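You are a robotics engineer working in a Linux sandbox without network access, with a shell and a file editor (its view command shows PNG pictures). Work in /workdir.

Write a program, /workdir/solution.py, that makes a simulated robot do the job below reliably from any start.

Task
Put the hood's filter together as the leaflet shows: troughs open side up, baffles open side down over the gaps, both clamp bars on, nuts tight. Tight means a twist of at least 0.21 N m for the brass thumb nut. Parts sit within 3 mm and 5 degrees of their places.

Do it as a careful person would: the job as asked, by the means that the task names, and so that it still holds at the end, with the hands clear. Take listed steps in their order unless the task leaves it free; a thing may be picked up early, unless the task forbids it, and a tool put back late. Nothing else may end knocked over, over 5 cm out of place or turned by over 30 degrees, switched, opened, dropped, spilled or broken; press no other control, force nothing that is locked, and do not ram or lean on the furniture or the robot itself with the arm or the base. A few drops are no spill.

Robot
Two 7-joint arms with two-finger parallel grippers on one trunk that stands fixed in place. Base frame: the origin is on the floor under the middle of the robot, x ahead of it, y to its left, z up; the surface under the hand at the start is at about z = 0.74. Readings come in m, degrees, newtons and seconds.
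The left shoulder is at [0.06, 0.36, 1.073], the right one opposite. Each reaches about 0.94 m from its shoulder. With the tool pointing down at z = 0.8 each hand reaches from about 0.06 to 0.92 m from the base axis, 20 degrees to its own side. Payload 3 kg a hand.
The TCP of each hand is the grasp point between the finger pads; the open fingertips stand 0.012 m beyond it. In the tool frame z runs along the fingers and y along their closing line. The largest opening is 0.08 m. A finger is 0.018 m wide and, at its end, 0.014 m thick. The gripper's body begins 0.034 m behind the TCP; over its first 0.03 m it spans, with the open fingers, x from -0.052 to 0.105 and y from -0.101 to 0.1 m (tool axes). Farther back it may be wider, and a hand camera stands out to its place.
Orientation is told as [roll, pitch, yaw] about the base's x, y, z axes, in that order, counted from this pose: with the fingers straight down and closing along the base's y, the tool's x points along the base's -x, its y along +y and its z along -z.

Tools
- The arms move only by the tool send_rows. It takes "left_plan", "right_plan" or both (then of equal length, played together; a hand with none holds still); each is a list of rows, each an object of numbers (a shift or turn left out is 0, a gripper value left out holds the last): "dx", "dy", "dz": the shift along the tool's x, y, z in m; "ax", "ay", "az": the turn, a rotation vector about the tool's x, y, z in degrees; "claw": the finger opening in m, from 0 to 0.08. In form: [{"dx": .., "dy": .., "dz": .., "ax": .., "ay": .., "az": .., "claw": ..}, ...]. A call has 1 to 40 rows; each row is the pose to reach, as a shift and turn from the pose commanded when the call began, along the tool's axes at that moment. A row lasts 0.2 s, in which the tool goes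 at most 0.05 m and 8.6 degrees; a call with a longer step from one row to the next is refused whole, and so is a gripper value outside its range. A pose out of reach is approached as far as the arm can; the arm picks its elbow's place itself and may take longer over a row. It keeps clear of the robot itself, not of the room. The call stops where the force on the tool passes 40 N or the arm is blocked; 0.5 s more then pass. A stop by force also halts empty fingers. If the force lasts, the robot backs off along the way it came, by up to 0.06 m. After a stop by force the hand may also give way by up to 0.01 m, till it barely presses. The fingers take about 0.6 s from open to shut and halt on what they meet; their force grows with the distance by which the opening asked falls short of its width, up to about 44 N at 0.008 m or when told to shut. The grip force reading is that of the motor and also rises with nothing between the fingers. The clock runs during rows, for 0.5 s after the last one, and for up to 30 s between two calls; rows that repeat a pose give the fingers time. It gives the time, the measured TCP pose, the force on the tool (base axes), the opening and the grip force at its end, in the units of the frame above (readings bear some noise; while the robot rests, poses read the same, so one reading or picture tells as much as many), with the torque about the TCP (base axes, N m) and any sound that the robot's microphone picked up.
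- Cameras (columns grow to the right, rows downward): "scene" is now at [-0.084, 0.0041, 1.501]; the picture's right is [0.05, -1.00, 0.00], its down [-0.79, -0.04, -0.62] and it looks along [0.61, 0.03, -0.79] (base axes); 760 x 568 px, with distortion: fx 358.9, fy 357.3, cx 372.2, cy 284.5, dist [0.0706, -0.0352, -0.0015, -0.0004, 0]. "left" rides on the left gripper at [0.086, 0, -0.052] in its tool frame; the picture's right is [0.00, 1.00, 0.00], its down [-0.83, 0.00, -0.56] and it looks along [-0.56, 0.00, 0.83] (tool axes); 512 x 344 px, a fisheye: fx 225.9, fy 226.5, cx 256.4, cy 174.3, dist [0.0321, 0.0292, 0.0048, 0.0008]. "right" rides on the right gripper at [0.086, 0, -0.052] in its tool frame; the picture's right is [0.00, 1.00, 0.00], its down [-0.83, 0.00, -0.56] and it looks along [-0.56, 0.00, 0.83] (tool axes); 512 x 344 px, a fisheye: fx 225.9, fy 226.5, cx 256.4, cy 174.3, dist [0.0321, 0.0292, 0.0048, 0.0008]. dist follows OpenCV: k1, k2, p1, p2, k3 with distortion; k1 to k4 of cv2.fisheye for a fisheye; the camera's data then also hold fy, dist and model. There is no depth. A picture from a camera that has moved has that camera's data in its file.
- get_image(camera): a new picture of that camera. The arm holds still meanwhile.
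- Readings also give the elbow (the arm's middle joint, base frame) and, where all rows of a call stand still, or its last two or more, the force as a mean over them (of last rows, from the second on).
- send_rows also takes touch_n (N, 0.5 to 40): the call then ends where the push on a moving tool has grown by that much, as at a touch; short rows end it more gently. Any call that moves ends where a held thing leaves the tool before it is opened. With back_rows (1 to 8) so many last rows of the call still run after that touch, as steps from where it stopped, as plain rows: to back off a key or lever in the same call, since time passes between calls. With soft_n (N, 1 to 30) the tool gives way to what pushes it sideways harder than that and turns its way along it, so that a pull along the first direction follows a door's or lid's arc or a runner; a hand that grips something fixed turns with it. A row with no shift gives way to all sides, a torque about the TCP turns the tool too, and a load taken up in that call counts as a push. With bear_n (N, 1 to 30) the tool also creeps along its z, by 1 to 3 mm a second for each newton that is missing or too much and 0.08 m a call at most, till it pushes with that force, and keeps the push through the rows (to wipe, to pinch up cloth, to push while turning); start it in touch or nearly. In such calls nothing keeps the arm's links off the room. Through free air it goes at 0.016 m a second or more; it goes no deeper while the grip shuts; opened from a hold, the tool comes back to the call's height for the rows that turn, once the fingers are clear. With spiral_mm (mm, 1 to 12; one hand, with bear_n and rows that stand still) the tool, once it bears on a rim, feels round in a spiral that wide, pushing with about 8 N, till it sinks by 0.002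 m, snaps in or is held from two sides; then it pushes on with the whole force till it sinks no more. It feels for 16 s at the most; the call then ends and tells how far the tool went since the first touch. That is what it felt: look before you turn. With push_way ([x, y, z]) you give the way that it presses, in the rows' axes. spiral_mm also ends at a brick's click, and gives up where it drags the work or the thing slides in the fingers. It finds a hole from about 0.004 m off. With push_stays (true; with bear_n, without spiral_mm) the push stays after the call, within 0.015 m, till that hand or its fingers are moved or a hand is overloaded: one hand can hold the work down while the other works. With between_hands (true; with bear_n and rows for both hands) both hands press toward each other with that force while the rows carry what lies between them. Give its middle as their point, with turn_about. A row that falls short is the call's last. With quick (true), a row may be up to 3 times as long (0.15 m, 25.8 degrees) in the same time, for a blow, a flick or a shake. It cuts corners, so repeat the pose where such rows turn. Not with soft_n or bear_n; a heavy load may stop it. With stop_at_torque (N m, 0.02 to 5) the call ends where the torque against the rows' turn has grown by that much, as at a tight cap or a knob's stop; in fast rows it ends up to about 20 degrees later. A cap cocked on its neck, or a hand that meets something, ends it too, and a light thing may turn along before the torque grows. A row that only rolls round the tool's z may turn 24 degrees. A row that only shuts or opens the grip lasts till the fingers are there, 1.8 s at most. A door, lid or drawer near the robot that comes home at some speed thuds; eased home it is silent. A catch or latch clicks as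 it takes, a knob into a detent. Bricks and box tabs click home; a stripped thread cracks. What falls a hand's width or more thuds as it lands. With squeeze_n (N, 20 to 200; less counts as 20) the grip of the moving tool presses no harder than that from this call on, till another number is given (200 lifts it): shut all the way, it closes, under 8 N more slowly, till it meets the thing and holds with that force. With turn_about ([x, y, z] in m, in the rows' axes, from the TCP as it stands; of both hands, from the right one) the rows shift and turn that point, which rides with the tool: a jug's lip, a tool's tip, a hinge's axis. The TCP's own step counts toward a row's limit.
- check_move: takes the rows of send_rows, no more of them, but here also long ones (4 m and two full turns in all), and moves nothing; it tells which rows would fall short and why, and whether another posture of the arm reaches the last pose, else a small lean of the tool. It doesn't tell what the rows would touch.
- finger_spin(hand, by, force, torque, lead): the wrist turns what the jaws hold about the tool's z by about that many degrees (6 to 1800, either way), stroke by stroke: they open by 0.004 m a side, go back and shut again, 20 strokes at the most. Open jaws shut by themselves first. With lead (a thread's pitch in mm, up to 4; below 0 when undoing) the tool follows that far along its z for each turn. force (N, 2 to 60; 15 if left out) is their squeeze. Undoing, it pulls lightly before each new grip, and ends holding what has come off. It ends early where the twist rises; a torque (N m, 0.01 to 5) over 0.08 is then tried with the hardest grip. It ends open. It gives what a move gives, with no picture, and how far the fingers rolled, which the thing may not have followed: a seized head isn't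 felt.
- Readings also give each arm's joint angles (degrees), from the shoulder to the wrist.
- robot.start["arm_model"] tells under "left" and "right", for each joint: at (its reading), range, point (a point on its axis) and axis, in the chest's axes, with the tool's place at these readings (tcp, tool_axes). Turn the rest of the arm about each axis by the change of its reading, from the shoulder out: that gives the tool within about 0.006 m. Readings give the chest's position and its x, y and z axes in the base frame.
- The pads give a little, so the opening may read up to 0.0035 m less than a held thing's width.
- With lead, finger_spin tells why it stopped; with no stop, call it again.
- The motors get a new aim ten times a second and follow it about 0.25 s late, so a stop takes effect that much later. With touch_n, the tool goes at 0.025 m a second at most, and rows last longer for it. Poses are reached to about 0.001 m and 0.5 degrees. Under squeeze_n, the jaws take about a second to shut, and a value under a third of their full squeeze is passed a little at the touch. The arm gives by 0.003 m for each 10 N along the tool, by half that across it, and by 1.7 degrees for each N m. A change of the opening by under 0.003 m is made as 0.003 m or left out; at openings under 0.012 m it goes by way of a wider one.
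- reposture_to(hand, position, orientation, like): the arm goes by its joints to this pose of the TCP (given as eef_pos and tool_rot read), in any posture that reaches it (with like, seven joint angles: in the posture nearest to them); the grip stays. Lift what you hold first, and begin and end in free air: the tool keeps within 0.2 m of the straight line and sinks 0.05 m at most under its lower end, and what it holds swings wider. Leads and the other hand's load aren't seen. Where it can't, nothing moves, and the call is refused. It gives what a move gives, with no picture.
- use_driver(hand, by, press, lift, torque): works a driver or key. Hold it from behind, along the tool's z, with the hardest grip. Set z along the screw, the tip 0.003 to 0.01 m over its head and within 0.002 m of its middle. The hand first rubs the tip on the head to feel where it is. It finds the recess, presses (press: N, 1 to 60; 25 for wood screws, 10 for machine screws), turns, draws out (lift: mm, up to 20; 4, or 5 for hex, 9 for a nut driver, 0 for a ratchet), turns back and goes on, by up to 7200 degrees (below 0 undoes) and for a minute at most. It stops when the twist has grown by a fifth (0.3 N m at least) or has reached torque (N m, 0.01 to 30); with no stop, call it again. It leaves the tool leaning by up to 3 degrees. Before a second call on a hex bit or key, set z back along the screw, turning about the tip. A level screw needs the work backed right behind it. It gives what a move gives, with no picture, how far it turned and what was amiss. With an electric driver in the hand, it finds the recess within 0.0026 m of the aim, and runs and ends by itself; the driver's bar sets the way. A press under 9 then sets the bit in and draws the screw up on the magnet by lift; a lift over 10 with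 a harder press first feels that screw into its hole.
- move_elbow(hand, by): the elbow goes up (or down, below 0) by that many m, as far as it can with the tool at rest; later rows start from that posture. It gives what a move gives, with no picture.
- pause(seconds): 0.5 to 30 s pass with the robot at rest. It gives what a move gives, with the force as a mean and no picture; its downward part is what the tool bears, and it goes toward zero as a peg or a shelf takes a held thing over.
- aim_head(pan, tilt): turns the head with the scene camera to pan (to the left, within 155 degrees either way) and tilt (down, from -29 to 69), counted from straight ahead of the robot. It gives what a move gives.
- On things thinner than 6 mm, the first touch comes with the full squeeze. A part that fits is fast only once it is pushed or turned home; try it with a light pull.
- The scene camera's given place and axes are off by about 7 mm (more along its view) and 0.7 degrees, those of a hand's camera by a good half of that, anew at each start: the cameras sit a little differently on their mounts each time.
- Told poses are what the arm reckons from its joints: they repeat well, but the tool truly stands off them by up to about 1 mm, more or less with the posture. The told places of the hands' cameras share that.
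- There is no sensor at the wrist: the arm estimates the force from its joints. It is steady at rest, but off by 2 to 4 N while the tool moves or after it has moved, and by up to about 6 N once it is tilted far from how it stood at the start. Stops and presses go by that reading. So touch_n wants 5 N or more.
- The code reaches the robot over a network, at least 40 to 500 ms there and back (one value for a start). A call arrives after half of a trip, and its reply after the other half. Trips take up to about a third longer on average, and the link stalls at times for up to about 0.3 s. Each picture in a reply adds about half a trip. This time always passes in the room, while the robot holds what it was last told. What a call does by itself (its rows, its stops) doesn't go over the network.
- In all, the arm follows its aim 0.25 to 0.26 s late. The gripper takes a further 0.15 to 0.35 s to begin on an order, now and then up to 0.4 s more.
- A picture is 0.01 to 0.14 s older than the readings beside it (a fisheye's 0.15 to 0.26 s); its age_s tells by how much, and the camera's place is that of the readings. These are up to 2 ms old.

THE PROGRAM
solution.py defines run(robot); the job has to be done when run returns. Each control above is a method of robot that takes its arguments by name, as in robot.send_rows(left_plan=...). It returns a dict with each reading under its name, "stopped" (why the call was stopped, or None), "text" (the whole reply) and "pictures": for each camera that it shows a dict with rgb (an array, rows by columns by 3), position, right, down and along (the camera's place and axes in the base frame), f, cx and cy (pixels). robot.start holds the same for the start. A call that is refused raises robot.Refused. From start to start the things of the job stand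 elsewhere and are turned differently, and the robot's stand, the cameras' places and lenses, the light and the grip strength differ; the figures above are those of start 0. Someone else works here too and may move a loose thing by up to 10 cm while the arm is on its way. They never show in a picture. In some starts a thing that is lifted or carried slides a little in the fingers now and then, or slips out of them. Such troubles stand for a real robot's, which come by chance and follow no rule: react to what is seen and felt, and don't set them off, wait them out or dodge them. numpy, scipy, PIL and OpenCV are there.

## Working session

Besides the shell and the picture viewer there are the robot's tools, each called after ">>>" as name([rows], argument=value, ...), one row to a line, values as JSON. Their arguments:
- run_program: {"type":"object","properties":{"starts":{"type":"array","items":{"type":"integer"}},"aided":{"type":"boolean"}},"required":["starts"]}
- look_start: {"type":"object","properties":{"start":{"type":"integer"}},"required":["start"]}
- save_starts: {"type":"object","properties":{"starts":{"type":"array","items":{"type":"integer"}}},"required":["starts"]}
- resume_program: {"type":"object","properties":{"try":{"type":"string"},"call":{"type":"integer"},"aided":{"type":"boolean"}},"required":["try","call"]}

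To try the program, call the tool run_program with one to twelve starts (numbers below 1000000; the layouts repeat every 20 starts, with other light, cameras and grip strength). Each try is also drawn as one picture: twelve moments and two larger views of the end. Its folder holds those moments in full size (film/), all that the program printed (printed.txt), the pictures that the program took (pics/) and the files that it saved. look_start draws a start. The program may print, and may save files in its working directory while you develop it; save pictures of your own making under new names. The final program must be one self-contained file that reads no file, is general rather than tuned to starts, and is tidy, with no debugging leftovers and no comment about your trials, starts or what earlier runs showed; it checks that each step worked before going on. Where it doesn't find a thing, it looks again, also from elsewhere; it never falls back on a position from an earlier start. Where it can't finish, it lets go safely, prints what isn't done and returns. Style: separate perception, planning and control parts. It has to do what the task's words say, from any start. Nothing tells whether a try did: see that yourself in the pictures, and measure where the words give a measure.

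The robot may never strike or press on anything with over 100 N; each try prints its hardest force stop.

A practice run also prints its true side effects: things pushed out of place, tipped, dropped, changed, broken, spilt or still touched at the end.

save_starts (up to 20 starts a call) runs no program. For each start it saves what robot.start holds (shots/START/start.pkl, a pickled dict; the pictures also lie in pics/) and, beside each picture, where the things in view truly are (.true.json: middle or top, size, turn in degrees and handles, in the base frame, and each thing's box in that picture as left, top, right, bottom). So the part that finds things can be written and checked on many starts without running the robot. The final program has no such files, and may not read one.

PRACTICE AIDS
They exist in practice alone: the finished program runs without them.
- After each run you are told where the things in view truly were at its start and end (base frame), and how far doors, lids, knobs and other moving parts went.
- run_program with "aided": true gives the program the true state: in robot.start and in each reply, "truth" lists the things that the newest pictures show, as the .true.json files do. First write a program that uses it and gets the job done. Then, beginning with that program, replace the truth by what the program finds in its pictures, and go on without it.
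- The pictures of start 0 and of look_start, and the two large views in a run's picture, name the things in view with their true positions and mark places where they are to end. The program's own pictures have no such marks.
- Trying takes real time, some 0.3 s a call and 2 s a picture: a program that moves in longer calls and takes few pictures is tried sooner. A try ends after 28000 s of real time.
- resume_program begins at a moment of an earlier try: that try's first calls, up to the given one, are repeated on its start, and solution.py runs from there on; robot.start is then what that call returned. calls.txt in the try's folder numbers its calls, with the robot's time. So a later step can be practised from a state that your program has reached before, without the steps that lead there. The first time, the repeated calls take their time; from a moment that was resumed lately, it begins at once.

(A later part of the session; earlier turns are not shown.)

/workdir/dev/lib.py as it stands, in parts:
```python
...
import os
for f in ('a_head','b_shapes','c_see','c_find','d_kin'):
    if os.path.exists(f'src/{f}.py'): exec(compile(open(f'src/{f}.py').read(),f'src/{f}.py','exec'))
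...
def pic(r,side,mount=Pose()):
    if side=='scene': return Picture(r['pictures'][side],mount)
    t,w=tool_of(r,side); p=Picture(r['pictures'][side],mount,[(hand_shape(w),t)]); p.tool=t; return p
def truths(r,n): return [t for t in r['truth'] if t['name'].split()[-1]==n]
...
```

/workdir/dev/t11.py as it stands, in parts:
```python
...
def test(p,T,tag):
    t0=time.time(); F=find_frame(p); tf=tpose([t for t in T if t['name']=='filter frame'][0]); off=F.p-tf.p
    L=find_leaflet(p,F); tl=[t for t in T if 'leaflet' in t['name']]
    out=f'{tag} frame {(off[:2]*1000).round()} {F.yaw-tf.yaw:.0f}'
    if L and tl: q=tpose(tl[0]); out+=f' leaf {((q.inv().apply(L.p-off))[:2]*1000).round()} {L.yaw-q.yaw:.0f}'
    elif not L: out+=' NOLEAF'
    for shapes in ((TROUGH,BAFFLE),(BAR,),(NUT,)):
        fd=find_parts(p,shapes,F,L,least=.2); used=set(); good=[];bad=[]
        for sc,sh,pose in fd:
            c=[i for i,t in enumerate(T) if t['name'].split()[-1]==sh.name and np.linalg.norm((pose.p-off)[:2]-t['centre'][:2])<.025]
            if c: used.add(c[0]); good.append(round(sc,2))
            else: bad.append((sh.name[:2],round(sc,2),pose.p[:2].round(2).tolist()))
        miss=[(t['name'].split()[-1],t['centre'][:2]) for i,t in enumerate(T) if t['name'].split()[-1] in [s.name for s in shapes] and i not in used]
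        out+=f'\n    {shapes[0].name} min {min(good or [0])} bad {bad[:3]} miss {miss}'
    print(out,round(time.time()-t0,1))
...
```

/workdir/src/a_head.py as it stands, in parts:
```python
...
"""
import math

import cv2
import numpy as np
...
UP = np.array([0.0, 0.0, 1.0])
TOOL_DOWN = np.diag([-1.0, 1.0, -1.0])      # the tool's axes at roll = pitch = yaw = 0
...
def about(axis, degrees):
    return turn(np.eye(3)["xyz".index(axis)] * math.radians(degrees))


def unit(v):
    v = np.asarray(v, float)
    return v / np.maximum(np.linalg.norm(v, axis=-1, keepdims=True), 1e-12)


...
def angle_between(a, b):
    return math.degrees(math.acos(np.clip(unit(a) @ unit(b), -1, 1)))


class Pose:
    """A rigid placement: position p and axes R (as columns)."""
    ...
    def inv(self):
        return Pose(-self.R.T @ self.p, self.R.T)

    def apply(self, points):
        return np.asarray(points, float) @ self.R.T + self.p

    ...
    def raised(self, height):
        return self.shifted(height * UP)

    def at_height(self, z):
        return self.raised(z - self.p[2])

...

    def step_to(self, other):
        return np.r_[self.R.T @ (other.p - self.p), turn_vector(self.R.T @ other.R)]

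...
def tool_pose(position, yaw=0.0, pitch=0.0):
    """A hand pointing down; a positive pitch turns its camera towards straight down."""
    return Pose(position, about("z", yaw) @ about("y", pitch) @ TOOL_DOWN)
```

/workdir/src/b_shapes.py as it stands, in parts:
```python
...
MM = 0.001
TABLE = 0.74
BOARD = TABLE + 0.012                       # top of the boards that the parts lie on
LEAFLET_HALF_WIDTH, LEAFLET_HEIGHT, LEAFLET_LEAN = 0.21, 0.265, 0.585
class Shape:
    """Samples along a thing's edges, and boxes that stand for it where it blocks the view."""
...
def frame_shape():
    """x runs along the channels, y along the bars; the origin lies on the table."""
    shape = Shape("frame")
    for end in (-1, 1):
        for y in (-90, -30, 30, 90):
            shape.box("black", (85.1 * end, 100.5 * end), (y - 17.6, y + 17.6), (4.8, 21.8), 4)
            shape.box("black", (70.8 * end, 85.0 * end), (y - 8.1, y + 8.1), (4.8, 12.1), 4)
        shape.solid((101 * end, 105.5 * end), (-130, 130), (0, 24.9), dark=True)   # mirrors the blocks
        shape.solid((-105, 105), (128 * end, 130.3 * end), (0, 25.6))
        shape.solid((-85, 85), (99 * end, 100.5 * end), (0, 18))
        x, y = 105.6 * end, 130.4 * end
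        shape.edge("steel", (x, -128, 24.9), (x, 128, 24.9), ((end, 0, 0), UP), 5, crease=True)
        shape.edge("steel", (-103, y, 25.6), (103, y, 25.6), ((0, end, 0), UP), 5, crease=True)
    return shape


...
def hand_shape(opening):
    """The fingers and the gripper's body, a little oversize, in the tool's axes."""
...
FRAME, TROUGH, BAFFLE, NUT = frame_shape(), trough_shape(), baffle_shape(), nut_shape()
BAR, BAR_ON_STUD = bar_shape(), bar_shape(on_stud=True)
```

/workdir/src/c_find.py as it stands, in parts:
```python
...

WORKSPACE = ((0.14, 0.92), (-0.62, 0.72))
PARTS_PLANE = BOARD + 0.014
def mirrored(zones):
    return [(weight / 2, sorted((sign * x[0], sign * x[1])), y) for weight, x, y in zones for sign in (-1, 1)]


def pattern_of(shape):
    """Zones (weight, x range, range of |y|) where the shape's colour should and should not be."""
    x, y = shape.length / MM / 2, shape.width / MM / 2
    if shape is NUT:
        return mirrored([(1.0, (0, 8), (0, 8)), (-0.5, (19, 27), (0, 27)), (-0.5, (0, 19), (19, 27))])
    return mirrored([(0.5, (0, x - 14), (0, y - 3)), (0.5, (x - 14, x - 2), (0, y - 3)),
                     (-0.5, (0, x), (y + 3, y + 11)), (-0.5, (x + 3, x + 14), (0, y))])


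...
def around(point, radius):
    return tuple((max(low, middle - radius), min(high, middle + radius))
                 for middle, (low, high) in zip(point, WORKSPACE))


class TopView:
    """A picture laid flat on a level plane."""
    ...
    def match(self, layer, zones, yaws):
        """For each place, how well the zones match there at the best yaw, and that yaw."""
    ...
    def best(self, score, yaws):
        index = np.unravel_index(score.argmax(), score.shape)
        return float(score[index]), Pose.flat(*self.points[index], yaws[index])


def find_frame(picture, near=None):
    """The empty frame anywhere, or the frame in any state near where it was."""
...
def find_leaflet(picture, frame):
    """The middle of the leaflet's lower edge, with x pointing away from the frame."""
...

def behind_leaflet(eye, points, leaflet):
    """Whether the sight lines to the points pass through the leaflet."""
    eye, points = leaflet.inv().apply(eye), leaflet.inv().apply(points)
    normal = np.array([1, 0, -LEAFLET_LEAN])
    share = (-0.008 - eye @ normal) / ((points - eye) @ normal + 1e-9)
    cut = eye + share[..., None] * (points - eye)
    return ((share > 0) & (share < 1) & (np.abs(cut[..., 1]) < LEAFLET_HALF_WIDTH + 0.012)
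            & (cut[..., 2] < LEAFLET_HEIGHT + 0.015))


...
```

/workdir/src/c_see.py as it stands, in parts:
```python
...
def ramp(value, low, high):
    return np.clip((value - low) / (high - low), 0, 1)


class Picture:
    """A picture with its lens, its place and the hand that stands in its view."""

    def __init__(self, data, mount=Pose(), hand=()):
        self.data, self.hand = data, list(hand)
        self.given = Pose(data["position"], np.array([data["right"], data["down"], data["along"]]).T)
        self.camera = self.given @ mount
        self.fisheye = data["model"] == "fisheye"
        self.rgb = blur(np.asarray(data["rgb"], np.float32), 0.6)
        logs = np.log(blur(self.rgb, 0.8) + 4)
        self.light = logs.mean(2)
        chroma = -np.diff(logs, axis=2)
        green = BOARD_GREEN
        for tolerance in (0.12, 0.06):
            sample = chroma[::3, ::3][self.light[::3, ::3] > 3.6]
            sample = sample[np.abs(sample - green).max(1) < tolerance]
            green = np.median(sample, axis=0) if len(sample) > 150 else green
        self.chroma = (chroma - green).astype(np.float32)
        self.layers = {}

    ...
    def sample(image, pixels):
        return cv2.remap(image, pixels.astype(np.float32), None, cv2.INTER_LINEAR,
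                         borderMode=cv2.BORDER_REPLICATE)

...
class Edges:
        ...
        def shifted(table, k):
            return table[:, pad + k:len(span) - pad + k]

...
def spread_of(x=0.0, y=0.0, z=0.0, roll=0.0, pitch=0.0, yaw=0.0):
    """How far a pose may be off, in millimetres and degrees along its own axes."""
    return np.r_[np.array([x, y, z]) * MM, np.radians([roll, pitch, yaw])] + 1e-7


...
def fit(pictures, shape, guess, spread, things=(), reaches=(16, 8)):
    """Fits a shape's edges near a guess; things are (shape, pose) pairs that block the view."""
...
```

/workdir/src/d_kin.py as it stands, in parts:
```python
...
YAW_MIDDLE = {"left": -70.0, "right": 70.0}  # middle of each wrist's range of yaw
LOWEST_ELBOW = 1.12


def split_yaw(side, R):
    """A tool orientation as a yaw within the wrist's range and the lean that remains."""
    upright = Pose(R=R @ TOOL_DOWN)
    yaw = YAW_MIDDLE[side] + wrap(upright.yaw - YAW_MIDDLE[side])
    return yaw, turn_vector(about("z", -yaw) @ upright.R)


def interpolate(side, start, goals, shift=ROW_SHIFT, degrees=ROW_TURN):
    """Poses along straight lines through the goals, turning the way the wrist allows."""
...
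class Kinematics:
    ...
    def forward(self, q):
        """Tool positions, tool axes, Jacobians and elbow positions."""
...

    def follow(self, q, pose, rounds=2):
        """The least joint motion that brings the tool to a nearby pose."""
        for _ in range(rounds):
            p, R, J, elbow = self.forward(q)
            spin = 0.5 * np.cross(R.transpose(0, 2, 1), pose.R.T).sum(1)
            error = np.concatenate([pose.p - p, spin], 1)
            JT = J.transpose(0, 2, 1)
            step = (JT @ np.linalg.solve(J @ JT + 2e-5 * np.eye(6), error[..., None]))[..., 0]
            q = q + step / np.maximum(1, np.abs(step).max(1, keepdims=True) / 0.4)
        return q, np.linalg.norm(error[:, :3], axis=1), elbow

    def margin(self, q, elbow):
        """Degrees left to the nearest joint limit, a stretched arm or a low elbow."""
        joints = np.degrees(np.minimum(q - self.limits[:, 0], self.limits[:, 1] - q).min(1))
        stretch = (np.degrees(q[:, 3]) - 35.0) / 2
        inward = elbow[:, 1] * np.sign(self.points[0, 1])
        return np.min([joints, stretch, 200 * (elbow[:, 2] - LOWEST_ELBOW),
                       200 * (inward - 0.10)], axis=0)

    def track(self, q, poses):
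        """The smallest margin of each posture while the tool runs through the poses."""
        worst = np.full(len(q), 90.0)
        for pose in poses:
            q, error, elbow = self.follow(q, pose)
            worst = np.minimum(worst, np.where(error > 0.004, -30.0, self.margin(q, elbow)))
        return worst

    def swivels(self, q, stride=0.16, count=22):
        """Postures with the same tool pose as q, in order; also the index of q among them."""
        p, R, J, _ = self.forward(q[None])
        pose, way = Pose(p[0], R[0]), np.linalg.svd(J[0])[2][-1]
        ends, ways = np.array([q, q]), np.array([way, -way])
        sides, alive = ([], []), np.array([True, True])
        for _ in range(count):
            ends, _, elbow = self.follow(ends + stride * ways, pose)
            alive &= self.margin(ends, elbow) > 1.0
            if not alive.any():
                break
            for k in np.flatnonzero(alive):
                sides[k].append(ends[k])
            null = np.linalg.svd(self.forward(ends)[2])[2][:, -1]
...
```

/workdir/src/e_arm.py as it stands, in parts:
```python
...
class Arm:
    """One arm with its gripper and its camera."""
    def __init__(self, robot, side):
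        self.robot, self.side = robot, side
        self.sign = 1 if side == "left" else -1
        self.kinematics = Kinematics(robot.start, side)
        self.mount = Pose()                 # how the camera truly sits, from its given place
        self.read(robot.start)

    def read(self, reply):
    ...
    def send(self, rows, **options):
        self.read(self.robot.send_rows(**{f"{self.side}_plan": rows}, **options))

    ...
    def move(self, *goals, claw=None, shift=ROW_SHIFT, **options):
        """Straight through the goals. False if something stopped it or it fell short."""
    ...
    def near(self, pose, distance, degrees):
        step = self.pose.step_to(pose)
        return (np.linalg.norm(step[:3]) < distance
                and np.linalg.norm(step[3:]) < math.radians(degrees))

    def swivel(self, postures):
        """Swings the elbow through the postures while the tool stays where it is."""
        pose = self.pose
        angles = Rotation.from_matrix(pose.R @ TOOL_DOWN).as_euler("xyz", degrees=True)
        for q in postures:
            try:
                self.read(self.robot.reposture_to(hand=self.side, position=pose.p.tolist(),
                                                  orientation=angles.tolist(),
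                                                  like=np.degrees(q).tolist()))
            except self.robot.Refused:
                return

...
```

>>> run_program(starts=[5], aided=true)

```text
start 5: the program ran to its end; ended at 77 s after 27 calls; force stops 0; side effects: none; picture: runs/009_start5/film.png
truly, at the start (base frame, m): filter frame middle [0.659, 0.078, 0.761], turned -92.0 degrees; short steel trough middle [0.678, 0.375, 0.759], turned -6.0 degrees; short steel trough middle [0.601, 0.375, 0.759], turned -4.0 degrees; short steel trough middle [0.523, 0.375, 0.759], turned -2.0 degrees; long steel baffle middle [0.768, -0.26, 0.756], turned -36.0 degrees; long steel baffle middle [0.606, -0.22, 0.76], turned 4.0 degrees; long steel baffle middle [0.529, -0.222, 0.76], turned 3.0 degrees; long steel baffle middle [0.436, -0.229, 0.76], turned -176.0 degrees; blue clamp bar middle [0.428, 0.08, 0.764], turned -90.0 degrees; blue clamp bar middle [0.484, 0.08, 0.764], turned -90.0 degrees; brass thumb nut middle [0.473, 0.445, 0.759], turned -27.0 degrees; brass thumb nut middle [0.457, 0.304, 0.759], turned -130.0 degrees; trough board middle [0.563, 0.383, 0.746], turned -94.0 degrees; baffle board middle [0.568, -0.219, 0.746], turned -86.0 degrees; filter leaflet middle [0.9, 0.162, 0.873], turned -93.0 degrees; clamp bar board middle [0.456, 0.08, 0.75], turned -90.0 degrees
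truly, at the end (base frame, m): filter frame middle [0.659, 0.078, 0.761], turned -92.0 degrees; short steel trough middle [0.678, 0.375, 0.759], turned -6.0 degrees; short steel trough middle [0.601, 0.375, 0.759], turned -4.0 degrees; short steel trough middle [0.523, 0.375, 0.759], turned -2.0 degrees; long steel baffle middle [0.768, -0.26, 0.756], turned -36.0 degrees; long steel baffle middle [0.606, -0.22, 0.76], turned 4.0 degrees; long steel baffle middle [0.529, -0.222, 0.76], turned 3.0 degrees; long steel baffle middle [0.436, -0.229, 0.76], turned -176.0 degrees; blue clamp bar middle [0.428, 0.08, 0.764], turned -90.0 degrees; blue clamp bar middle [0.484, 0.08, 0.764], turned -90.0 degrees; brass thumb nut middle [0.473, 0.445, 0.759], turned -27.0 degrees; brass thumb nut middle [0.457, 0.304, 0.759], turned -130.0 degrees; clamp bar board middle [0.456, 0.08, 0.75], turned -90.0 degrees; filter leaflet middle [0.973, 0.163, 0.873], turned -93.0 degrees; trough board middle [0.563, 0.383, 0.746], turned -94.0 degrees; teal t-shirt middle [0.696, -0.548, 0.762], its own corners (two of the hem, then the upper outer ends) [[0.719, -0.598, 0.743], [0.69, -0.544, 0.742], [0.757, -0.515, 0.741], [0.58, -0.592, 0.741]], the middle of its top edge [0.66, -0.502, 0.742], 22% lying open
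{'name': 'filter leaflet', 'centre': [0.9, 0.162, 0.873], 'size': [0.42, 0.193, 0.265], 'yaw': -93.0, 'tilt': 0, 'foot_top_z': [0.74, 1.005]}
0 0.06 foot coords [ 14.4 -40.1  58.9] stopped in row 4 (left hand): the force on the tool changed by as much as was asked; the commanded pose now lies on the row's line, as far along as the tool got [-0.2, 3.1, 1.5] [-0.2, 0.01, 0.12]
[{'name': 'filter leaflet', 'centre': [0.912, 0.162, 0.873], 'size': [0.42, 0.193, 0.265], 'yaw': -92.0, 'tilt': 0, 'foot_top_z': [0.74, 1.005]}]
-30 0.06 foot coords [ 26.  -37.5  59.3] stopped in row 4 (left hand): the force on the tool changed by as much as was asked; the commanded pose now lies on the row's line, as far along as the tool got [-1.2, 1.8, 1.5] [-0.07, -0.31, -0.17]
[{'name': 'filter leaflet', 'centre': [0.935, 0.161, 0.873], 'size': [0.42, 0.193, 0.265], 'yaw': -94.0, 'tilt': 0, 'foot_top_z': [0.74, 1.005]}]
-60 0.06 foot coords [ 28.3 -38.7  59.8] None [-1.7, -0.1, 0.0] [0.23, -0.25, 0.04]
[{'name': 'filter leaflet', 'centre': [0.966, 0.163, 0.873], 'size': [0.42, 0.193, 0.265], 'yaw': -94.0, 'tilt': 0, 'foot_top_z': [0.74, 1.005]}]
-90 0.06 foot coords [ 29.6 -38.6  60.8] None [-1.9, 1.4, 3.2] [-0.22, -0.32, -0.02]
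[{'name': 'filter leaflet', 'centre': [0.973, 0.163, 0.873], 'size': [0.42, 0.193, 0.265], 'yaw': -93.0, 'tilt': 0, 'foot_top_z': [0.74, 1.005]}]
-90 0.1 foot coords [ 29.6 -40.7  99.2] None [-0.5, 2.2, -0.5] [-0.41, -0.2, -0.01]
[{'name': 'filter leaflet', 'centre': [0.973, 0.163, 0.873], 'size': [0.42, 0.193, 0.265], 'yaw': -93.0, 'tilt': 0, 'foot_top_z': [0.74, 1.005]}]
-180 0.06 foot coords [ 27.1 -40.1  59.6] None [-0.6, 1.2, 1.2] [-0.13, 0.06, -0.05]
[{'name': 'filter leaflet', 'centre': [0.973, 0.163, 0.873], 'size': [0.42, 0.193, 0.265], 'yaw': -93.0, 'tilt': 0, 'foot_top_z': [0.74, 1.005]}]
```

```bash
cd /workdir && python - <<'E'
p='src/c_find.py'; s=open(p).read()
a=s.index('def behind_leaflet')
s=s[:a]+'''def shows_leaflet(eye, points, leaflet):
    """Whether the sight lines through the points meet the leaflet."""
    eye, points = leaflet.inv().apply(eye), leaflet.inv().apply(points)
    normal = np.array([1, 0, -LEAFLET_LEAN])
    share = (-0.008 - eye @ normal) / ((points - eye) @ normal + 1e-9)
    cut = eye + share[..., None] * (points - eye)
    return ((share > 0) & (np.abs(cut[..., 1]) < LEAFLET_HALF_WIDTH + 0.012)
            & (cut[..., 2] > 0) & (cut[..., 2] < LEAFLET_HEIGHT + 0.015))


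def room_around(points, shape, pose):
    """How far the points lie outside a part's outline, seen from above."""
    local = np.abs(pose.inv().apply(points))
    return np.maximum(local[..., 0] - shape.length / 2, local[..., 1] - shape.width / 2)


def find_parts(picture, shapes, frame, leaflet, bounds=WORKSPACE, least=0.45):
    """Parts of one colour that lie outside the frame, as (score, shape, pose), best first."""
    is_nut = shapes[0] is NUT
    view = TopView(picture, PARTS_PLANE - (0.006 if is_nut else 0), bounds)
    layer = view.layer(shapes[0].colour) * (room_around(view.points, FRAME, frame) > 0.004)
    if leaflet:
        layer *= ~shows_leaflet(picture.camera.p, view.points, leaflet)
    if is_nut:                              # wood in the dark under the table looks like brass
        light = picture.sample(picture.light, view.pixels)
        layer *= ramp(light - np.percentile(light, 70), -1.2, -0.8)
    maps = [view.match(layer, pattern_of(shape), [0] if is_nut else np.arange(-90, 90, 3))
            for shape in shapes]
    found = []
    for _ in range(40):
        bests = [view.best(*both) for both in maps]
        k = int(np.argmax([score for score, _ in bests]))
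        (score, pose), shape = bests[k], shapes[k]
        if score < least:
            break
        room = room_around(view.points, shape, pose)
        if layer[room < -0.003].mean() > 0.8 * score:       # not yet explained by other parts
            found.append((score, shape, pose.at_height(PARTS_PLANE + 0.001 - shape.height / 2)))
            layer[room < 0.004] = 0
        for score_map, _ in maps:
            score_map[room < 0.008] = -9
    return found
'''
s=s.replace('''    return mirrored([(0.5, (0, x - 14), (0, y - 3)), (0.5, (x - 14, x - 2), (0, y - 3)),
                     (-0.5, (0, x), (y + 3, y + 11)), (-0.5, (x + 3, x + 14), (0, y))])''','''    return mirrored([(0.65, (0, x - 14), (0, y - 4)), (0.35, (x - 14, x - 2), (0, y - 4)),
                     (-0.5, (0, x), (y + 5, y + 13)), (-0.35, (x + 3, x + 14), (0, y))])''')
open(p,'w').write(s)
p='src/b_shapes.py'; s=open(p).read()
s=s.replace('shape = Shape("frame")','shape = Shape("frame", (212, 262, 42))')
open(p,'w').write(s)
E
sed -i 's/least=.2/least=.3/' dev/t11.py; python dev/t11.py | tr '\n' ' ' | sed 's/ \([0-9]* frame\)/\n\1/g; s/ miss \[\]//g; s/ bad \[\]//g; s/   */ /g'
```

```text
0 frame [-5. -8.] 1 leaf [-94. 1.] 0 trough min 0.97 bad [('tr', 0.83, [0.64, -0.34]), ('tr', 0.75, [0.22, 0.7]), ('tr', 0.73, [0.22, -0.61])] miss [('baffle', [0.652, -0.33])] bar min 0.9 bad [('ba', 0.34, [0.55, -0.61])] nut min 0.83 miss [('nut', [0.342, 0.395])] 3.9
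1 frame [-10. 6.] 0 leaf [-97. 0.] 0 trough min 0.68 bad [('ba', 0.79, [0.9, -0.32]), ('tr', 0.67, [0.22, 0.68]), ('tr', 0.59, [0.23, -0.6])] bar min 0.88 bad [('ba', 0.39, [0.69, -0.62]), ('ba', 0.38, [0.39, -0.37]), ('ba', 0.31, [0.65, -0.6])] nut min 0.84 3.8
2 frame [-8. 2.] 1 trough min 0.94 bad [('tr', 0.95, [0.71, -0.23]), ('tr', 0.79, [0.83, -0.1]), ('ba', 0.75, [0.9, -0.17])] miss [('baffle', [0.718, -0.235])] bar min 0.9 bad [('ba', 0.31, [0.65, -0.54]), ('ba', 0.3, [0.62, -0.46])] nut min 0.78 4.3
3 frame [11. -3.] 0 trough min 0.92 bad [('ba', 0.74, [0.24, 0.69]), ('tr', 0.72, [0.23, -0.6]), ('ba', 0.71, [0.16, 0.27])] bar min 0.83 bad [('ba', 0.32, [0.15, 0.25])] nut min 0.86 bad [('nu', 0.3, [0.36, -0.61])] miss [('nut', [0.398, 0.28])] 4.2
4 frame [ 5. -3.] 0 trough min 0.94 bad [('ba', 0.68, [0.16, -0.24]), ('tr', 0.65, [0.23, -0.6]), ('tr', 0.65, [0.22, 0.66])] bar min 0.89 bad [('ba', 0.35, [0.15, -0.24]), ('ba', 0.31, [0.77, -0.61])] nut min 0 miss [('nut', [0.442, 0.22]), ('nut', [0.533, 0.241])] 4.3
5 frame [ 1. -28.] 2 leaf [-86. 4.] 1 trough min 0.92 bad [('tr', 0.73, [0.17, -0.54]), ('ba', 0.73, [0.24, 0.69]), ('tr', 0.62, [0.2, -0.55])] bar min 0.92 bad [('ba', 0.4, [0.68, -0.62]), ('ba', 0.31, [0.76, -0.57]), ('ba', 0.3, [0.67, -0.6])] nut min 0.85 bad [('nu', 0.37, [0.35, 0.57]), ('nu', 0.36, [0.35, 0.53]), ('nu', 0.36, [0.35, 0.63])] miss [('nut', [0.457, 0.304])] 4.3
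6 frame [-10. 1.] 0 trough min 0.93 bad [('tr', 0.93, [0.69, -0.25]), ('ba', 0.67, [0.16, -0.52]), ('ba', 0.65, [0.9, 0.5])] miss [('baffle', [0.714, -0.266])] bar min 0.87 bad [('ba', 0.32, [0.64, -0.57])] nut min 0 miss [('nut', [0.38, 0.376]), ('nut', [0.376, 0.278])] 4.2
7 frame [-5. 21.] 1 leaf [-95. 2.] -1 trough min 0.96 bad [('tr', 0.74, [0.22, -0.61]), ('tr', 0.64, [0.23, 0.69]), ('tr', 0.6, [0.16, -0.54])] bar min 0.88 bad [('ba', 0.35, [0.55, -0.61])] nut min 0.98 miss [('nut', [0.251, 0.375])] 4.2
8 frame [33. -2.] 2 leaf [-77. -10.] 1 trough min 0.93 bad [('tr', 0.75, [0.22, -0.61]), ('ba', 0.68, [0.23, 0.67]), ('tr', 0.65, [0.16, -0.12])] bar min 0.88 bad [('ba', 0.33, [0.75, -0.61])] nut min 0.73 4.0
9 frame [-19. 11.] -1 leaf [-98. 11.] 0 trough min 0.97 bad [('ba', 0.69, [0.16, -0.52]), ('ba', 0.62, [0.2, -0.53]), ('ba', 0.6, [0.16, 0.49])] bar min 0.92 nut min 0.74 miss [('nut', [0.359, 0.438])] 4.1
10 frame [-0. 2.] 1 leaf [-93. 4.] 1 trough min 0.96 bad [('ba', 0.75, [0.24, 0.7]), ('tr', 0.7, [0.23, -0.6]), ('ba', 0.62, [0.26, -0.53])] bar min 0.92 bad [('ba', 0.38, [0.52, -0.62]), ('ba', 0.3, [0.15, -0.25])] nut min 0 miss [('nut', [0.267, 0.228]), ('nut', [0.247, 0.383])] 4.0
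11 frame [-2. -4.] 0 trough min 0.97 bad [('tr', 0.85, [0.69, -0.34]), ('tr', 0.73, [0.22, 0.7]), ('ba', 0.64, [0.22, -0.52])] miss [('baffle', [0.698, -0.333])] bar min 0.92 bad [('ba', 0.3, [0.71, -0.61])] nut min 0.65 bad [('nu', 0.3, [0.3, 0.53])] 4.1
12 frame [-10. -1.] 0 leaf [-99. 0.] 0 trough min 0.92 bad [('ba', 0.74, [0.24, 0.7]), ('tr', 0.72, [0.66, -0.38]), ('tr', 0.64, [0.85, -0.52])] miss [('baffle', [0.68, -0.394])] bar min 0.85 nut min 0.74 miss [('nut', [0.373, 0.365])] 4.0
13 frame [-16. -13.] -2 leaf [-95. -5.] -1 trough min 0.97 bad [('ba', 0.73, [0.17, -0.52]), ('tr', 0.66, [0.55, -0.31]), ('tr', 0.64, [0.9, 0.49])] miss [('baffle', [0.58, -0.314])] bar min 0.89 bad [('ba', 0.32, [0.48, -0.62])] nut min 0.69 miss [('nut', [0.321, 0.376])] 4.3
14 frame [ -1. -28.] 0 leaf [-95. 2.] 0 trough min 0.95 bad [('tr', 0.73, [0.84, 0.42]), ('ba', 0.7, [0.16, -0.52]), ('tr', 0.7, [0.22, -0.61])] bar min 0.91 bad [('ba', 0.37, [0.55, -0.61]), ('ba', 0.32, [0.15, 0.21])] nut min 0 miss [('nut', [0.275, 0.455]), ('nut', [0.245, 0.327])] 4.2
15 frame [8. 1.] -1 leaf [-93. -1.] 1 trough min 0.96 bad [('ba', 0.7, [0.24, 0.7]), ('tr', 0.69, [0.16, -0.04]), ('ba', 0.65, [0.17, -0.52])] bar min 0.87 bad [('ba', 0.31, [0.15, 0.24])] nut min 0.83 3.8
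16 frame [ 9. -7.] -1 trough min 0.9 bad [('ba', 0.68, [0.16, -0.52]), ('tr', 0.67, [0.77, -0.3]), ('tr', 0.64, [0.16, 0.24])] miss [('baffle', [0.767, -0.283])] bar min 0.93 bad [('ba', 0.39, [0.67, -0.61]), ('ba', 0.33, [0.15, 0.24])] nut min 0.94 bad [('nu', 0.37, [0.36, 0.5]), ('nu', 0.36, [0.36, 0.54]), ('nu', 0.35, [0.36, 0.7])] 4.0
17 frame [-4. 3.] 0 leaf [-97. 2.] 0 trough min 0.93 bad [('tr', 0.86, [0.61, -0.22]), ('ba', 0.74, [0.24, 0.7]), ('tr', 0.69, [0.22, -0.61])] miss [('baffle', [0.626, -0.237])] bar min 0.89 nut min 0.73 miss [('nut', [0.254, 0.282])] 4.2
18 frame [ 18. -10.] 0 leaf [-95. -5.] 1 trough min 0.96 bad [('tr', 0.88, [0.68, -0.35]), ('tr', 0.75, [0.22, -0.61]), ('ba', 0.67, [0.16, -0.27])] miss [('baffle', [0.667, -0.329])] bar min 0.9 bad [('ba', 0.32, [0.15, -0.25]), ('ba', 0.3, [0.15, -0.05])] nut min 0.81 4.2
19 frame [3. 2.] -3 leaf [-93. 4.] 0 trough min 0.97 bad [('tr', 0.91, [0.66, -0.33]), ('tr', 0.68, [0.22, -0.61]), ('ba', 0.67, [0.16, 0.52])] miss [('baffle', [0.659, -0.335])] bar min 0.95 nut min 0.74 4.0 
```

```bash
cd /workdir && python - <<'E'
p='src/c_find.py'; s=open(p).read()
s=s.replace('WORKSPACE = ((0.14, 0.92), (-0.62, 0.72))','WORKSPACE = ((0.17, 0.94), (-0.62, 0.70))')
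old=s[s.index("        room = room_around(view.points, shape, pose)\n        if layer"):s.index("        for score_map, _ in maps:")]
new='''        room = room_around(view.points, shape, pose)
        if layer[room < -0.005].mean() > 0.7 * score:       # not yet explained by other parts
            beside = (room > 0.005) & (room < 0.013)
            left = pose.inv().apply(view.points)[..., 1] > 0
            sides = [layer[beside & half].sum() / beside.sum() for half in (left, ~left)]
            score -= 2 * abs(sides[0] - sides[1])           # the edge of something larger
            if score > least:
                found.append((score, shape, pose.at_height(PARTS_PLANE + 0.001 - shape.height / 2)))
                layer[room < 0.004] = 0
'''
s=s.replace(old,new).replace("    return found\n","    return sorted(found, key=lambda entry: -entry[0])\n")
s+='''

def find_free_spot(picture, near):
    """A place on a board with room for a nut and the fingers."""
    view = TopView(picture, BOARD, around(near, 0.3))
    score, yaws = view.match(view.layer("green"), [(1.0, (-42, 42), (0, 42))], [0])
    return view.best(score - 0.5 * np.linalg.norm(view.points[..., :2] - near[:2], axis=2), yaws)[1].p
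'''
open(p,'w').write(s)

p='src/b_shapes.py'; s=open(p).read().rstrip('\n')
s+='''


class Place:
    """Where a part belongs in the frame."""

    def __init__(self, name, shape, x, y, z, yaw=0):
        self.name, self.shape = name, shape
        self.seat = Pose.flat(x * MM, y * MM, z * MM, yaw)


NUT_RUN = 0.006                             # how far a nut runs down from where it is set on its stud
NEAR_BAR, FAR_BAR = Place("near bar", BAR, -94, 0, 30, 90), Place("far bar", BAR, 94, 0, 30, 90)
FAR_NUT, NEAR_NUT = Place("far nut", NUT, 94, 0, 47), Place("near nut", NUT, -94, 0, 47)
PLACES = [*(Place(f"trough {k + 1}", TROUGH, 0, y, 11) for k, y in enumerate((-60, 0, 60))),
          *(Place(f"baffle {k + 1}", BAFFLE, 0, y, 18) for k, y in enumerate((90, 30, -30, -90))),
          NEAR_BAR, FAR_BAR, FAR_NUT, NEAR_NUT]
'''
open(p,'w').write(s)
E
cat > src/c_world.py <<'E'


# ======================================================================================
# Perception: what lies where
# ======================================================================================

# The mean rating of its edges from which a thing counts as seen.
SURE = {FRAME: 0.55, TROUGH: 0.5, BAFFLE: 0.45, BAR: 0.3, BAR_ON_STUD: 0.3, NUT: 0.33}
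CHANNELS = (TROUGH, BAFFLE)


def kin_of(shape):
    """The shapes that look alike from afar."""
    return CHANNELS if shape in CHANNELS else (shape,)


class Part:
    """A part that is not in its place yet."""

    def __init__(self, shape, pose, score=1.0):
        self.shape, self.pose, self.score = shape, pose, score
        self.examined = False               # seen from close by
        self.home = None                    # where it was first picked up
        self.failures = []                  # sides and tool poses of grasps that did not work


def resting_ways(shape):
    """The ways in which a part may lie: the height of its middle, its lean, how far it may be off."""
    if shape is NUT:
        flat, tipped = spread_of(3, 3, 1.5, 2, 2), spread_of(3, 3, 3, 12, 12)
        ways = [(level + 0.007, np.eye(3), flat) for level in (BOARD, TABLE, TABLE + 0.026)]
        return ways + [(TABLE + 0.0135, about("z", way) @ about("y", tilt), tipped)
                       for way in range(0, 360, 45) for tilt in (58, 88)]
    level, loose = TABLE + shape.height / 2, spread_of(6, 4, 3, 4, 2, 2.5)
    leans = [(0.012, 0, 0), (0, 0, 0), (0.02, 0, 0), (0.028, 0, 0),
             (0.008, 0, 5), (0.008, 0, -5), (0.0065, 16, 0), (0.0065, -16, 0)]
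    return [(level + lift, about("y", pitch) @ about("x", roll), loose) for lift, roll, pitch in leans]


def locate_part(pictures, shape, guess, things):
    """The best fit over all the ways in which the part may lie where it shows."""
    eye, fits = pictures[-1].camera.p, [fit(pictures, shape, guess, spread_of(3, 3, 3, 4, 2, 2), things)]
    for height, lean, spread in resting_ways(shape):
        middle = eye + (guess.p - eye) * (height - eye[2]) / (guess.p[2] - eye[2])
        fits.append(fit(pictures, shape, Pose(middle, about("z", guess.yaw) @ lean), spread, things))
    return max(fits, key=lambda found: found.support - 0.02 * (found.pose.tilt > 4))


def locate_held(pictures, shape, hold, things):
    """A held part's pose in the tool's axes, or None. The jaws fix all but x, z and pitch."""
    picture = pictures[-1]
    spreads = ((2.5, 0.7, 1.0, 1.0, 2.0, 0.7 * (shape is not NUT)), (12, 1, 4, 1.5, 9, 0.7 * (shape is not NUT)))
    fits = [fit([picture], shape, picture.tool @ hold, spread_of(*spread), things) for spread in spreads]
    found = fits[fits[1].support > fits[0].support + 0.06]
    return picture.tool.inv() @ found.pose if found.support > SURE[shape] else None


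class World:
    """What is known about the things on the table."""

    def __init__(self):
        self.frame = self.leaflet = self.overview = None
        self.scene_shift = np.zeros(3)      # the scene camera's error, as the hands' cameras tell it
        self.loose, self.seated, self.tight = [], [], []

    def contents(self, frame, skip=None):
        return [(place.shape, frame @ place.seat) for place in self.seated if place is not skip]

    def assembly(self, skip=None):
        return [(FRAME, self.frame)] + self.contents(self.frame, skip)

    def track_frame(self, pictures, things=()):
        """Fits the frame where it was, or else where it has been moved. False if it isn't seen."""
        def fit_at(guess, views):
            return fit(views, FRAME, Pose.flat(*guess.p[:2], TABLE, guess.yaw),
                       spread_of(4, 4, 0.8, 0.25, 0.25, 1.2), [*self.contents(guess), *things])

        found = fit_at(self.frame, pictures)
        if found.support < SURE[FRAME] + 0.1:
            guesses = (self.frame, find_frame(pictures[-1], self.frame))
            fits = [fit_at(guess, pictures[-1:]) for guess in guesses if guess]
            found = max(found, *fits, key=lambda each: each.support + 0.05 * (each is found))
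        if found.support > SURE[FRAME]:
            self.frame = found.pose
        return found.support > SURE[FRAME]

    def seat_of(self, place, pictures, things=()):
        """Where a place lies. A stud is taken from the bar around it, which shows best."""
        seat = self.frame @ place.seat
        if place.shape is NUT:
            bar = NEAR_BAR if place is NEAR_NUT else FAR_BAR
            found = fit(pictures, BAR_ON_STUD, self.frame @ bar.seat, spread_of(0.8, 0.8, 0.5, 0.2, 0.2, 0.3),
                        [*self.assembly(bar), *things], reaches=(6,))
            if found.support > SURE[BAR_ON_STUD]:
                seat = found.pose @ bar.seat.inv() @ place.seat
        return seat

    def survey(self, picture, shapes):
        """Adds the loose parts that a picture of the table shows."""
        for score, shape, pose in find_parts(picture, shapes, self.frame, self.leaflet, least=0.55):
            if all(np.linalg.norm((part.pose.p - pose.p)[:2]) > 0.022 for part in self.loose):
                self.loose.append(Part(shape, pose, score))

    def examine(self, part, pictures):
        """Finds a part in close pictures, where it was or where it has gone. False if it isn't seen."""
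        shapes = (part.shape,) if part.examined else kin_of(part.shape)
        hits = find_parts(pictures[-1], kin_of(part.shape), self.frame, self.leaflet,
                          around(part.pose.p, 0.24), least=0.3)
        guesses = sorted((pose for _, _, pose in hits), key=lambda pose: np.linalg.norm(pose.p - part.pose.p))
        guesses = [part.pose] * part.examined + guesses[:3]
        for guess in guesses:
            fits = {shape: locate_part(pictures, shape, guess, self.assembly()) for shape in shapes}
            shape = max(fits, key=lambda each: fits[each].support)
            if fits[shape].support > SURE[shape] and fits[shape].count > 30:
                part.shape, part.pose, part.examined = shape, fits[shape].pose, True
                self.loose = [other for other in self.loose if other is part
                              or room_around(other.pose.p, shape, part.pose) > 0]
                return True
        return False

    def misfit(self, place, pictures, drop=0.0):
        """A seated part's fit, and whether it lies as it should."""
        seat = (self.frame @ place.seat).raised(-drop)
        found = fit(pictures, place.shape, seat, spread_of(2.5, 2.5, 2.5, 2, 2, 1.5 * (place.shape is not NUT)),
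                    self.assembly(place))
        step = seat.step_to(found.pose)
        right = np.linalg.norm(step[:3]) < 0.003 and np.linalg.norm(step[3:]) < math.radians(4)
        return found, right and found.support > 0.8 * SURE[place.shape]
E
python - <<'E'
p='/workdir/src/d_kin.py'; s=open(p).read()
a=s.index('    def follow')
s=s[:a]+'''    def follow(self, q, pose, rounds=2):
        """The least joint motion that brings the tool to a nearby pose, and its margin."""
        for _ in range(rounds):
            p, R, J, elbow = self.forward(q)
            spin = 0.5 * np.cross(R.transpose(0, 2, 1), pose.R.T).sum(1)
            error = np.concatenate([pose.p - p, spin], 1)
            JT = J.transpose(0, 2, 1)
            step = (JT @ np.linalg.solve(J @ JT + 2e-5 * np.eye(6), error[..., None]))[..., 0]
            q = q + step / np.maximum(1, np.abs(step).max(1, keepdims=True) / 0.4)
        return q, np.where(np.linalg.norm(error[:, :3], axis=1) > 0.004, -30.0, self.margin(q, elbow))

    def margin(self, q, elbow):
        """Degrees left to the nearest joint limit, a stretched arm or an elbow in the way."""
        joints = np.degrees(np.minimum(q - self.limits[:, 0], self.limits[:, 1] - q).min(1))
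        stretch = (np.degrees(q[:, 3]) - 30.0) / 2
        outward = elbow[:, 1] * np.sign(self.points[0, 1])
        return np.min([joints, stretch, 200 * (elbow[:, 2] - LOWEST_ELBOW), 200 * (outward - 0.02)], axis=0)

    def track(self, q, poses):
        """The postures while the tool runs through the poses, and their smallest margins so far."""
        steps = [(q, np.full(len(q), 90.0))]
        for pose in poses:
            steps.append(self.follow(steps[-1][0], pose))
        postures, margins = map(np.array, zip(*steps))
        return postures, np.minimum.accumulate(margins)

    def swivels(self, q, stride=0.16, count=22):
        """Postures with the same tool pose as q, in order; also the index of q among them."""
        p, R, J, elbow = self.forward(q[None])
        pose, way = Pose(p[0], R[0]), np.linalg.svd(J[0])[2][-1]
        least = min(1.0, self.margin(q[None], elbow)[0])
        ends, ways = np.array([q, q]), np.array([way, -way])
        sides, alive = ([], []), np.array([True, True])
        for _ in range(count):
            ends, margins = self.follow(ends + stride * ways, pose)
            alive &= margins > least
            if not alive.any():
                break
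            for k in np.flatnonzero(alive):
                sides[k].append(ends[k])
            null = np.linalg.svd(self.forward(ends)[2])[2][:, -1]
            ways = null * np.sign((null * ways).sum(1, keepdims=True))
        return np.array(sides[1][::-1] + [q] + sides[0]), len(sides[1])

    def leg(self, q, poses, then, may_split):
        """The next leg of a path: a swing of the elbow, then as many poses as that allows.

        The poses in then follow without another swing."""
        family, here = q[None], 0
        postures, margins = self.track(family, poses + then)
        if margins[-1, 0] < GOOD_MARGIN:
            family, here = self.swivels(q)
            postures, margins = self.track(family, poses + then)
        effort = 0.12 * np.abs(np.arange(len(family)) - here)
        best, count = np.argmax(np.minimum(margins[-1], GOOD_MARGIN + 4) - effort), len(poses)
        reach = (margins[1:count + 1] > LEAST_MARGIN + 1).sum(0)
        last = not (may_split and margins[-1, best] < LEAST_MARGIN + 2 and reach.any())
        if not last:
            best = np.argmax((reach > 0) * (reach + 9 - effort))
            count = reach[best]
        stops = np.linspace(here, best, math.ceil(abs(best - here) / 6) + 1)[1:].round().astype(int)
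        return Leg(family[stops], count, last, margins[-1 if last else count, best], postures[count, best])

    def route(self, q, start, goals, then):
        """The smallest margin on the way through the goals and then on, and the posture at the goals' end."""
        poses, then = interpolate(self.side, start, goals), interpolate(self.side, goals[-1], then)
        margin = 90.0
        for k in range(MOST_LEGS):
            leg = self.leg(q, poses, then, k < MOST_LEGS - 1)
            margin, q, poses = min(margin, leg.margin), leg.posture, poses[leg.count:]
            if leg.last:
                break
        return margin, q
'''
s=s.replace('LOWEST_ELBOW = 1.12\n','''LOWEST_ELBOW = 1.12
GOOD_MARGIN, LEAST_MARGIN, MOST_LEGS = 8.0, 2.0, 4

Leg = namedtuple("Leg", "swing count last margin posture")
''')
open(p,'w').write(s)
p='/workdir/src/a_head.py'; s=open(p).read()
s=s.replace('import math\n','import math\nfrom collections import namedtuple\n').rstrip('\n')+'\n'
s=s.replace('''    def step_to(self, other):''','''    def backed(self, distance):
        """Moved against its own z, as a hand that draws back."""
        return self.shifted(-distance * self.R[:, 2])

    def step_to(self, other):''')
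open(p,'w').write(s)
p='/workdir/src/c_see.py'; s=open(p).read()
s=s.replace('''    def __init__(self, data, mount=Pose(), hand=()):
        self.data, self.hand = data, list(hand)
''','''    def __init__(self, data, mount=Pose(), tool=None, opening=0.08):
        self.data, self.tool = data, tool
        self.hand = [(hand_shape(opening), tool)] if tool else []
''')
open(p,'w').write(s)
p='/workdir/dev/lib.py'; s=open(p).read()
s=s.replace("p=Picture(r['pictures'][side],mount,[(hand_shape(w),t)]); p.tool=t; return p","return Picture(r['pictures'][side],mount,t,w)")
s=s.replace("'c_find','d_kin')","'c_find','c_world','d_kin','d_plan','e_arm','f_job')")
open(p,'w').write(s)
E
cat > src/d_plan.py <<'E'


# ======================================================================================
# Planning: grasps and the way round the leaflet
# ======================================================================================

Grip = namedtuple("Grip", "opening release lead rise")
# lead puts the part's near end into the camera's view; rise is the TCP's height over its middle.
GRIPS = {TROUGH: Grip(0.050, 0.047, 0.0, 0.0075), BAFFLE: Grip(0.050, 0.046, 0.013, 0.0075),
         BAR: Grip(0.036, 0.034, 0.0, 0.009), NUT: Grip(0.040, 0.038, 0.0, 0.0085)}
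HOVER = 0.06                                # height from which a hand looks and travels
LEAN_RANGE = (-18.0, 38.0)                  # how far a hand may pitch just above the table
ROOM_AT_LEAFLET, LONGEST_DRAW = 0.068, 0.034    # from the far stud to the leaflet's foot


def box_points(x, y, z):
    axes = [np.linspace(low, high, math.ceil((high - low) / 30) + 1) for low, high in (x, y, z)]
    return np.stack(np.meshgrid(*axes), -1).reshape(-1, 3) * MM


HAND_POINTS = np.concatenate([box_points((-9, 9), (-40, 40), (-34, 12)),
                              box_points((-20, 20), (-100, 100), (-100, -34)),
                              box_points((-53, 105), (-20, 20), (-90, -38)),
                              box_points((-60, 60), (-60, 60), (-260, -100))])


def leaflet_gap(leaflet, tool, points=HAND_POINTS):
    """How far points that ride with the tool stay from the leaflet and its prop."""
    if leaflet is None:
        return 1.0
    x, y, z = (leaflet.inv() @ tool).apply(points).T
    face = (LEAFLET_LEAN * z - x) / math.hypot(1, LEAFLET_LEAN)
    return np.max([face, np.abs(y) - LEAFLET_HALF_WIDTH, z - LEAFLET_HEIGHT, x - 0.2], axis=0).min()


def way_round(side, start, goal, leaflet, points=HAND_POINTS):
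    """Goals that lead to goal: straight, or else past the front of the leaflet."""
    goals = [goal]
    enough = min(0.02, *(leaflet_gap(leaflet, end, points) - 0.002 for end in (start, goal)))
    for front in (0.08, 0.13, 0.18):
        if min(leaflet_gap(leaflet, pose, points) for pose in interpolate(side, start, goals, 0.02)) > enough:
            break
        goals = [end.shifted(-leaflet.R[:, 0] * max(0.0, leaflet.inv().apply(end.p)[0] + front))
                 for end in (start, goal)] + [goal]
    return goals


def draw_needed(world):
    """How far the frame has to come forward for a hand to fit over its far stud."""
    if world.leaflet is None:
        return 0.0
    x, y, _ = world.leaflet.inv().apply((world.frame @ FAR_NUT.seat).p)
    return min(ROOM_AT_LEAFLET + x, LONGEST_DRAW) if abs(y) < LEAFLET_HALF_WIDTH + 0.1 else 0.0


def finger_tips(tool, opening):
    outer = opening / 2 + 0.014
    return tool.apply([(x, y, 0.012) for x in (-0.009, 0.009) for y in (-outer, outer)])


def clear_of(level, tool, opening):
    """The tool, drawn back as far as its finger tips need to stay above the level."""
    return tool.backed(max(0.0, level + 0.002 - finger_tips(tool, opening)[:, 2].min()))


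class Grasp:
    """A way to take a part: the tool's pose, and the part's pose in the tool's axes."""

    def __init__(self, part, tool, body, cost, lean=None):
        self.part, self.tool, self.hold, self.cost = part, tool, tool.inv() @ body, cost
        self.lean = lean                    # the pitch at which to set it down first, if it has to be
        self.hover = tool.backed(HOVER)


def long_grasps(part):
    """Across the middle of a channel or bar, or somewhat along it."""
    grip = GRIPS[part.shape]
    for flip in (0, 180):
        body = part.pose @ Pose.flat(0, 0, 0, flip)
        for extra in (0.0, 0.022, 0.044):
            tool = body @ Pose((-grip.lead - extra, 0, grip.rise), TOOL_DOWN)
            yield Grasp(part, clear_of(TABLE, tool, grip.opening), body, 250 * extra)


def nut_grasps(part):
    """Across the rim. A nut that is tipped, or needs a leaning hand, is laid flat first."""
    grip, tipped = GRIPS[NUT], part.pose.tilt > 20
    axis = part.pose.R[:, 2] if tipped else UP
    facing = math.degrees(math.atan2(-axis[1], -axis[0]))
    middle = part.pose.p + 0.002 * axis + 0.004 * tipped * unit(axis * (1, 1, 0))
    level = TABLE if tipped else part.pose.p[2] - NUT.height / 2
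    for yaw in (facing, facing + 180) if tipped else range(0, 360, 30):
        for pitch in (0, -14, 14, 24, 34) if tipped else (0, 26):
            tool = clear_of(level, tool_pose(middle, yaw, pitch).backed(grip.rise - 0.002), grip.opening)
            side = tool.R[:, 1]
            body = Pose(part.pose.p, np.array([np.cross(side, axis), side, axis]).T)
            tilt = part.pose.tilt * tipped * (1 if yaw == facing else -1)
            lean = float(np.clip(pitch + tilt, *LEAN_RANGE)) if tipped or pitch else None
            cost = 0.0 if lean is None else 25 + 0.1 * abs(pitch) + max(0, abs(pitch + tilt - lean) - 52)
            yield Grasp(part, tool, body, cost, lean)


def grasp_cost(world, arm, grasp, shape):
    """What speaks against a grasp, apart from the arm's reach."""
    part, tool = grasp.part, grasp.tool
    others = [(other.shape, other.pose) for other in world.loose if other is not part]
    in_the_way = room_around(part.pose.p, FRAME, world.frame) < 0.02
    tips = finger_tips(tool, GRIPS[part.shape].opening)
    room = min([1.0] + [room_around(tips, *thing).min()
                        for thing in others + [(FRAME, world.frame)] * (not in_the_way)])
    yaw, now = split_yaw(arm.side, tool.R)[0], split_yaw(arm.side, arm.pose.R)[0]
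    failed = sum(side == arm.side and np.abs(pose.step_to(tool) / spread_of(12, 12, 12, 10, 10, 10)).max() < 1
                 for side, pose in part.failures)
    return (grasp.cost + 30 * failed + 6 * len(part.failures) - 60 * in_the_way
            + 40 * (1 - part.score) * (not part.examined) + 15 * (part.shape is not shape)
            + 1500 * np.clip(0.004 - room, 0, 0.012)
            + 2500 * np.clip(0.01 - leaflet_gap(world.leaflet, tool), 0, 0.03)
            + 60 * max(0.0, arm.sign * (world.frame.p[1] - tool.p[1]))
            + 10 * np.linalg.norm(part.pose.p - world.frame.p)
            + 0.03 * abs(yaw - 0.7 * YAW_MIDDLE[arm.side]) + 0.02 * abs(yaw - now))


def seat_tools(side, seat, hold):
    """The tool poses that put a held part in its seat, either way round; the handier one first."""
    tools = [seat @ Pose.flat(0, 0, 0, flip) @ hold.inv() for flip in (0, 180)]
    return sorted(tools, key=lambda tool: abs(split_yaw(side, tool.R)[0] - 0.3 * YAW_MIDDLE[side]))


def destinations(world, side, grasp, place):
    """Where the tool may take a grasped part: to its place, or to a free spot on a board."""
    if grasp.lean is None:
        return seat_tools(side, world.frame @ place.seat, grasp.hold)
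    spot = find_free_spot(world.overview, np.array([max(grasp.tool.p[0], 0.44), 0.9 * grasp.tool.p[1]]))
    yaws = split_yaw(side, grasp.tool.R)[0], 0.0, YAW_MIDDLE[side]
    return [tool_pose(spot + 0.017 * UP, yaw, grasp.lean) for yaw in yaws]


Plan = namedtuple("Plan", "arm grasp destination")


def plan_pick(world, arms, parts, place, first_cost=lambda arm: 0.0):
    """The cheapest grasp of one of the parts that an arm can reach and take to its destination."""
    options = [(grasp_cost(world, arm, grasp, place.shape) + first_cost(arm), arm, grasp)
               for arm in arms for part in parts
               for grasp in (nut_grasps if part.shape is NUT else long_grasps)(part)]
    tried = []
    for _, arm, grasp in sorted(options, key=lambda option: option[0]):
        way = way_round(arm.side, arm.pose, grasp.hover, world.leaflet)
        margin, q = arm.kinematics.route(arm.joints, arm.pose, way, [grasp.tool])
        if margin < 0:
            continue
        for tool in destinations(world, arm.side, grasp, place):
            way = way_round(arm.side, grasp.hover, tool.raised(HOVER), world.leaflet)
            onward = arm.kinematics.route(q, grasp.hover, way, [tool])[0]
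            if min(margin, onward) > LEAST_MARGIN:
                return Plan(arm, grasp, tool)
            tried.append((min(margin, onward), Plan(arm, grasp, tool)))
    return max(tried, key=lambda entry: entry[0])[1] if tried else None
E
python - <<'E'
p='/workdir/src/e_arm.py'; s=open(p).read()
a=s.index('    def swivel')
s=s[:a]+'''    def swing(self, postures):
        """Swings the elbow through the postures while the tool stays where it is."""
        pose = self.pose
        angles = Rotation.from_matrix(pose.R @ TOOL_DOWN).as_euler("xyz", degrees=True)
        for q in postures:
            try:
                self.read(self.robot.reposture_to(hand=self.side, position=pose.p.tolist(),
                                                  orientation=angles.tolist(), like=np.degrees(q).tolist()))
            except self.robot.Refused:
                return

    def travel(self, goals, then=(), claw=None):
        """Through the goals in free air, arriving in a posture from which the poses in then can follow."""
        poses, then = interpolate(self.side, self.pose, goals), interpolate(self.side, goals[-1], then)
        for k in range(MOST_LEGS):
            leg = self.kinematics.leg(self.joints, poses, then, k < MOST_LEGS - 1)
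            self.swing(leg.swing)
            if leg.count and not self.move(*poses[:leg.count], claw=claw):
                return False
            if leg.last:
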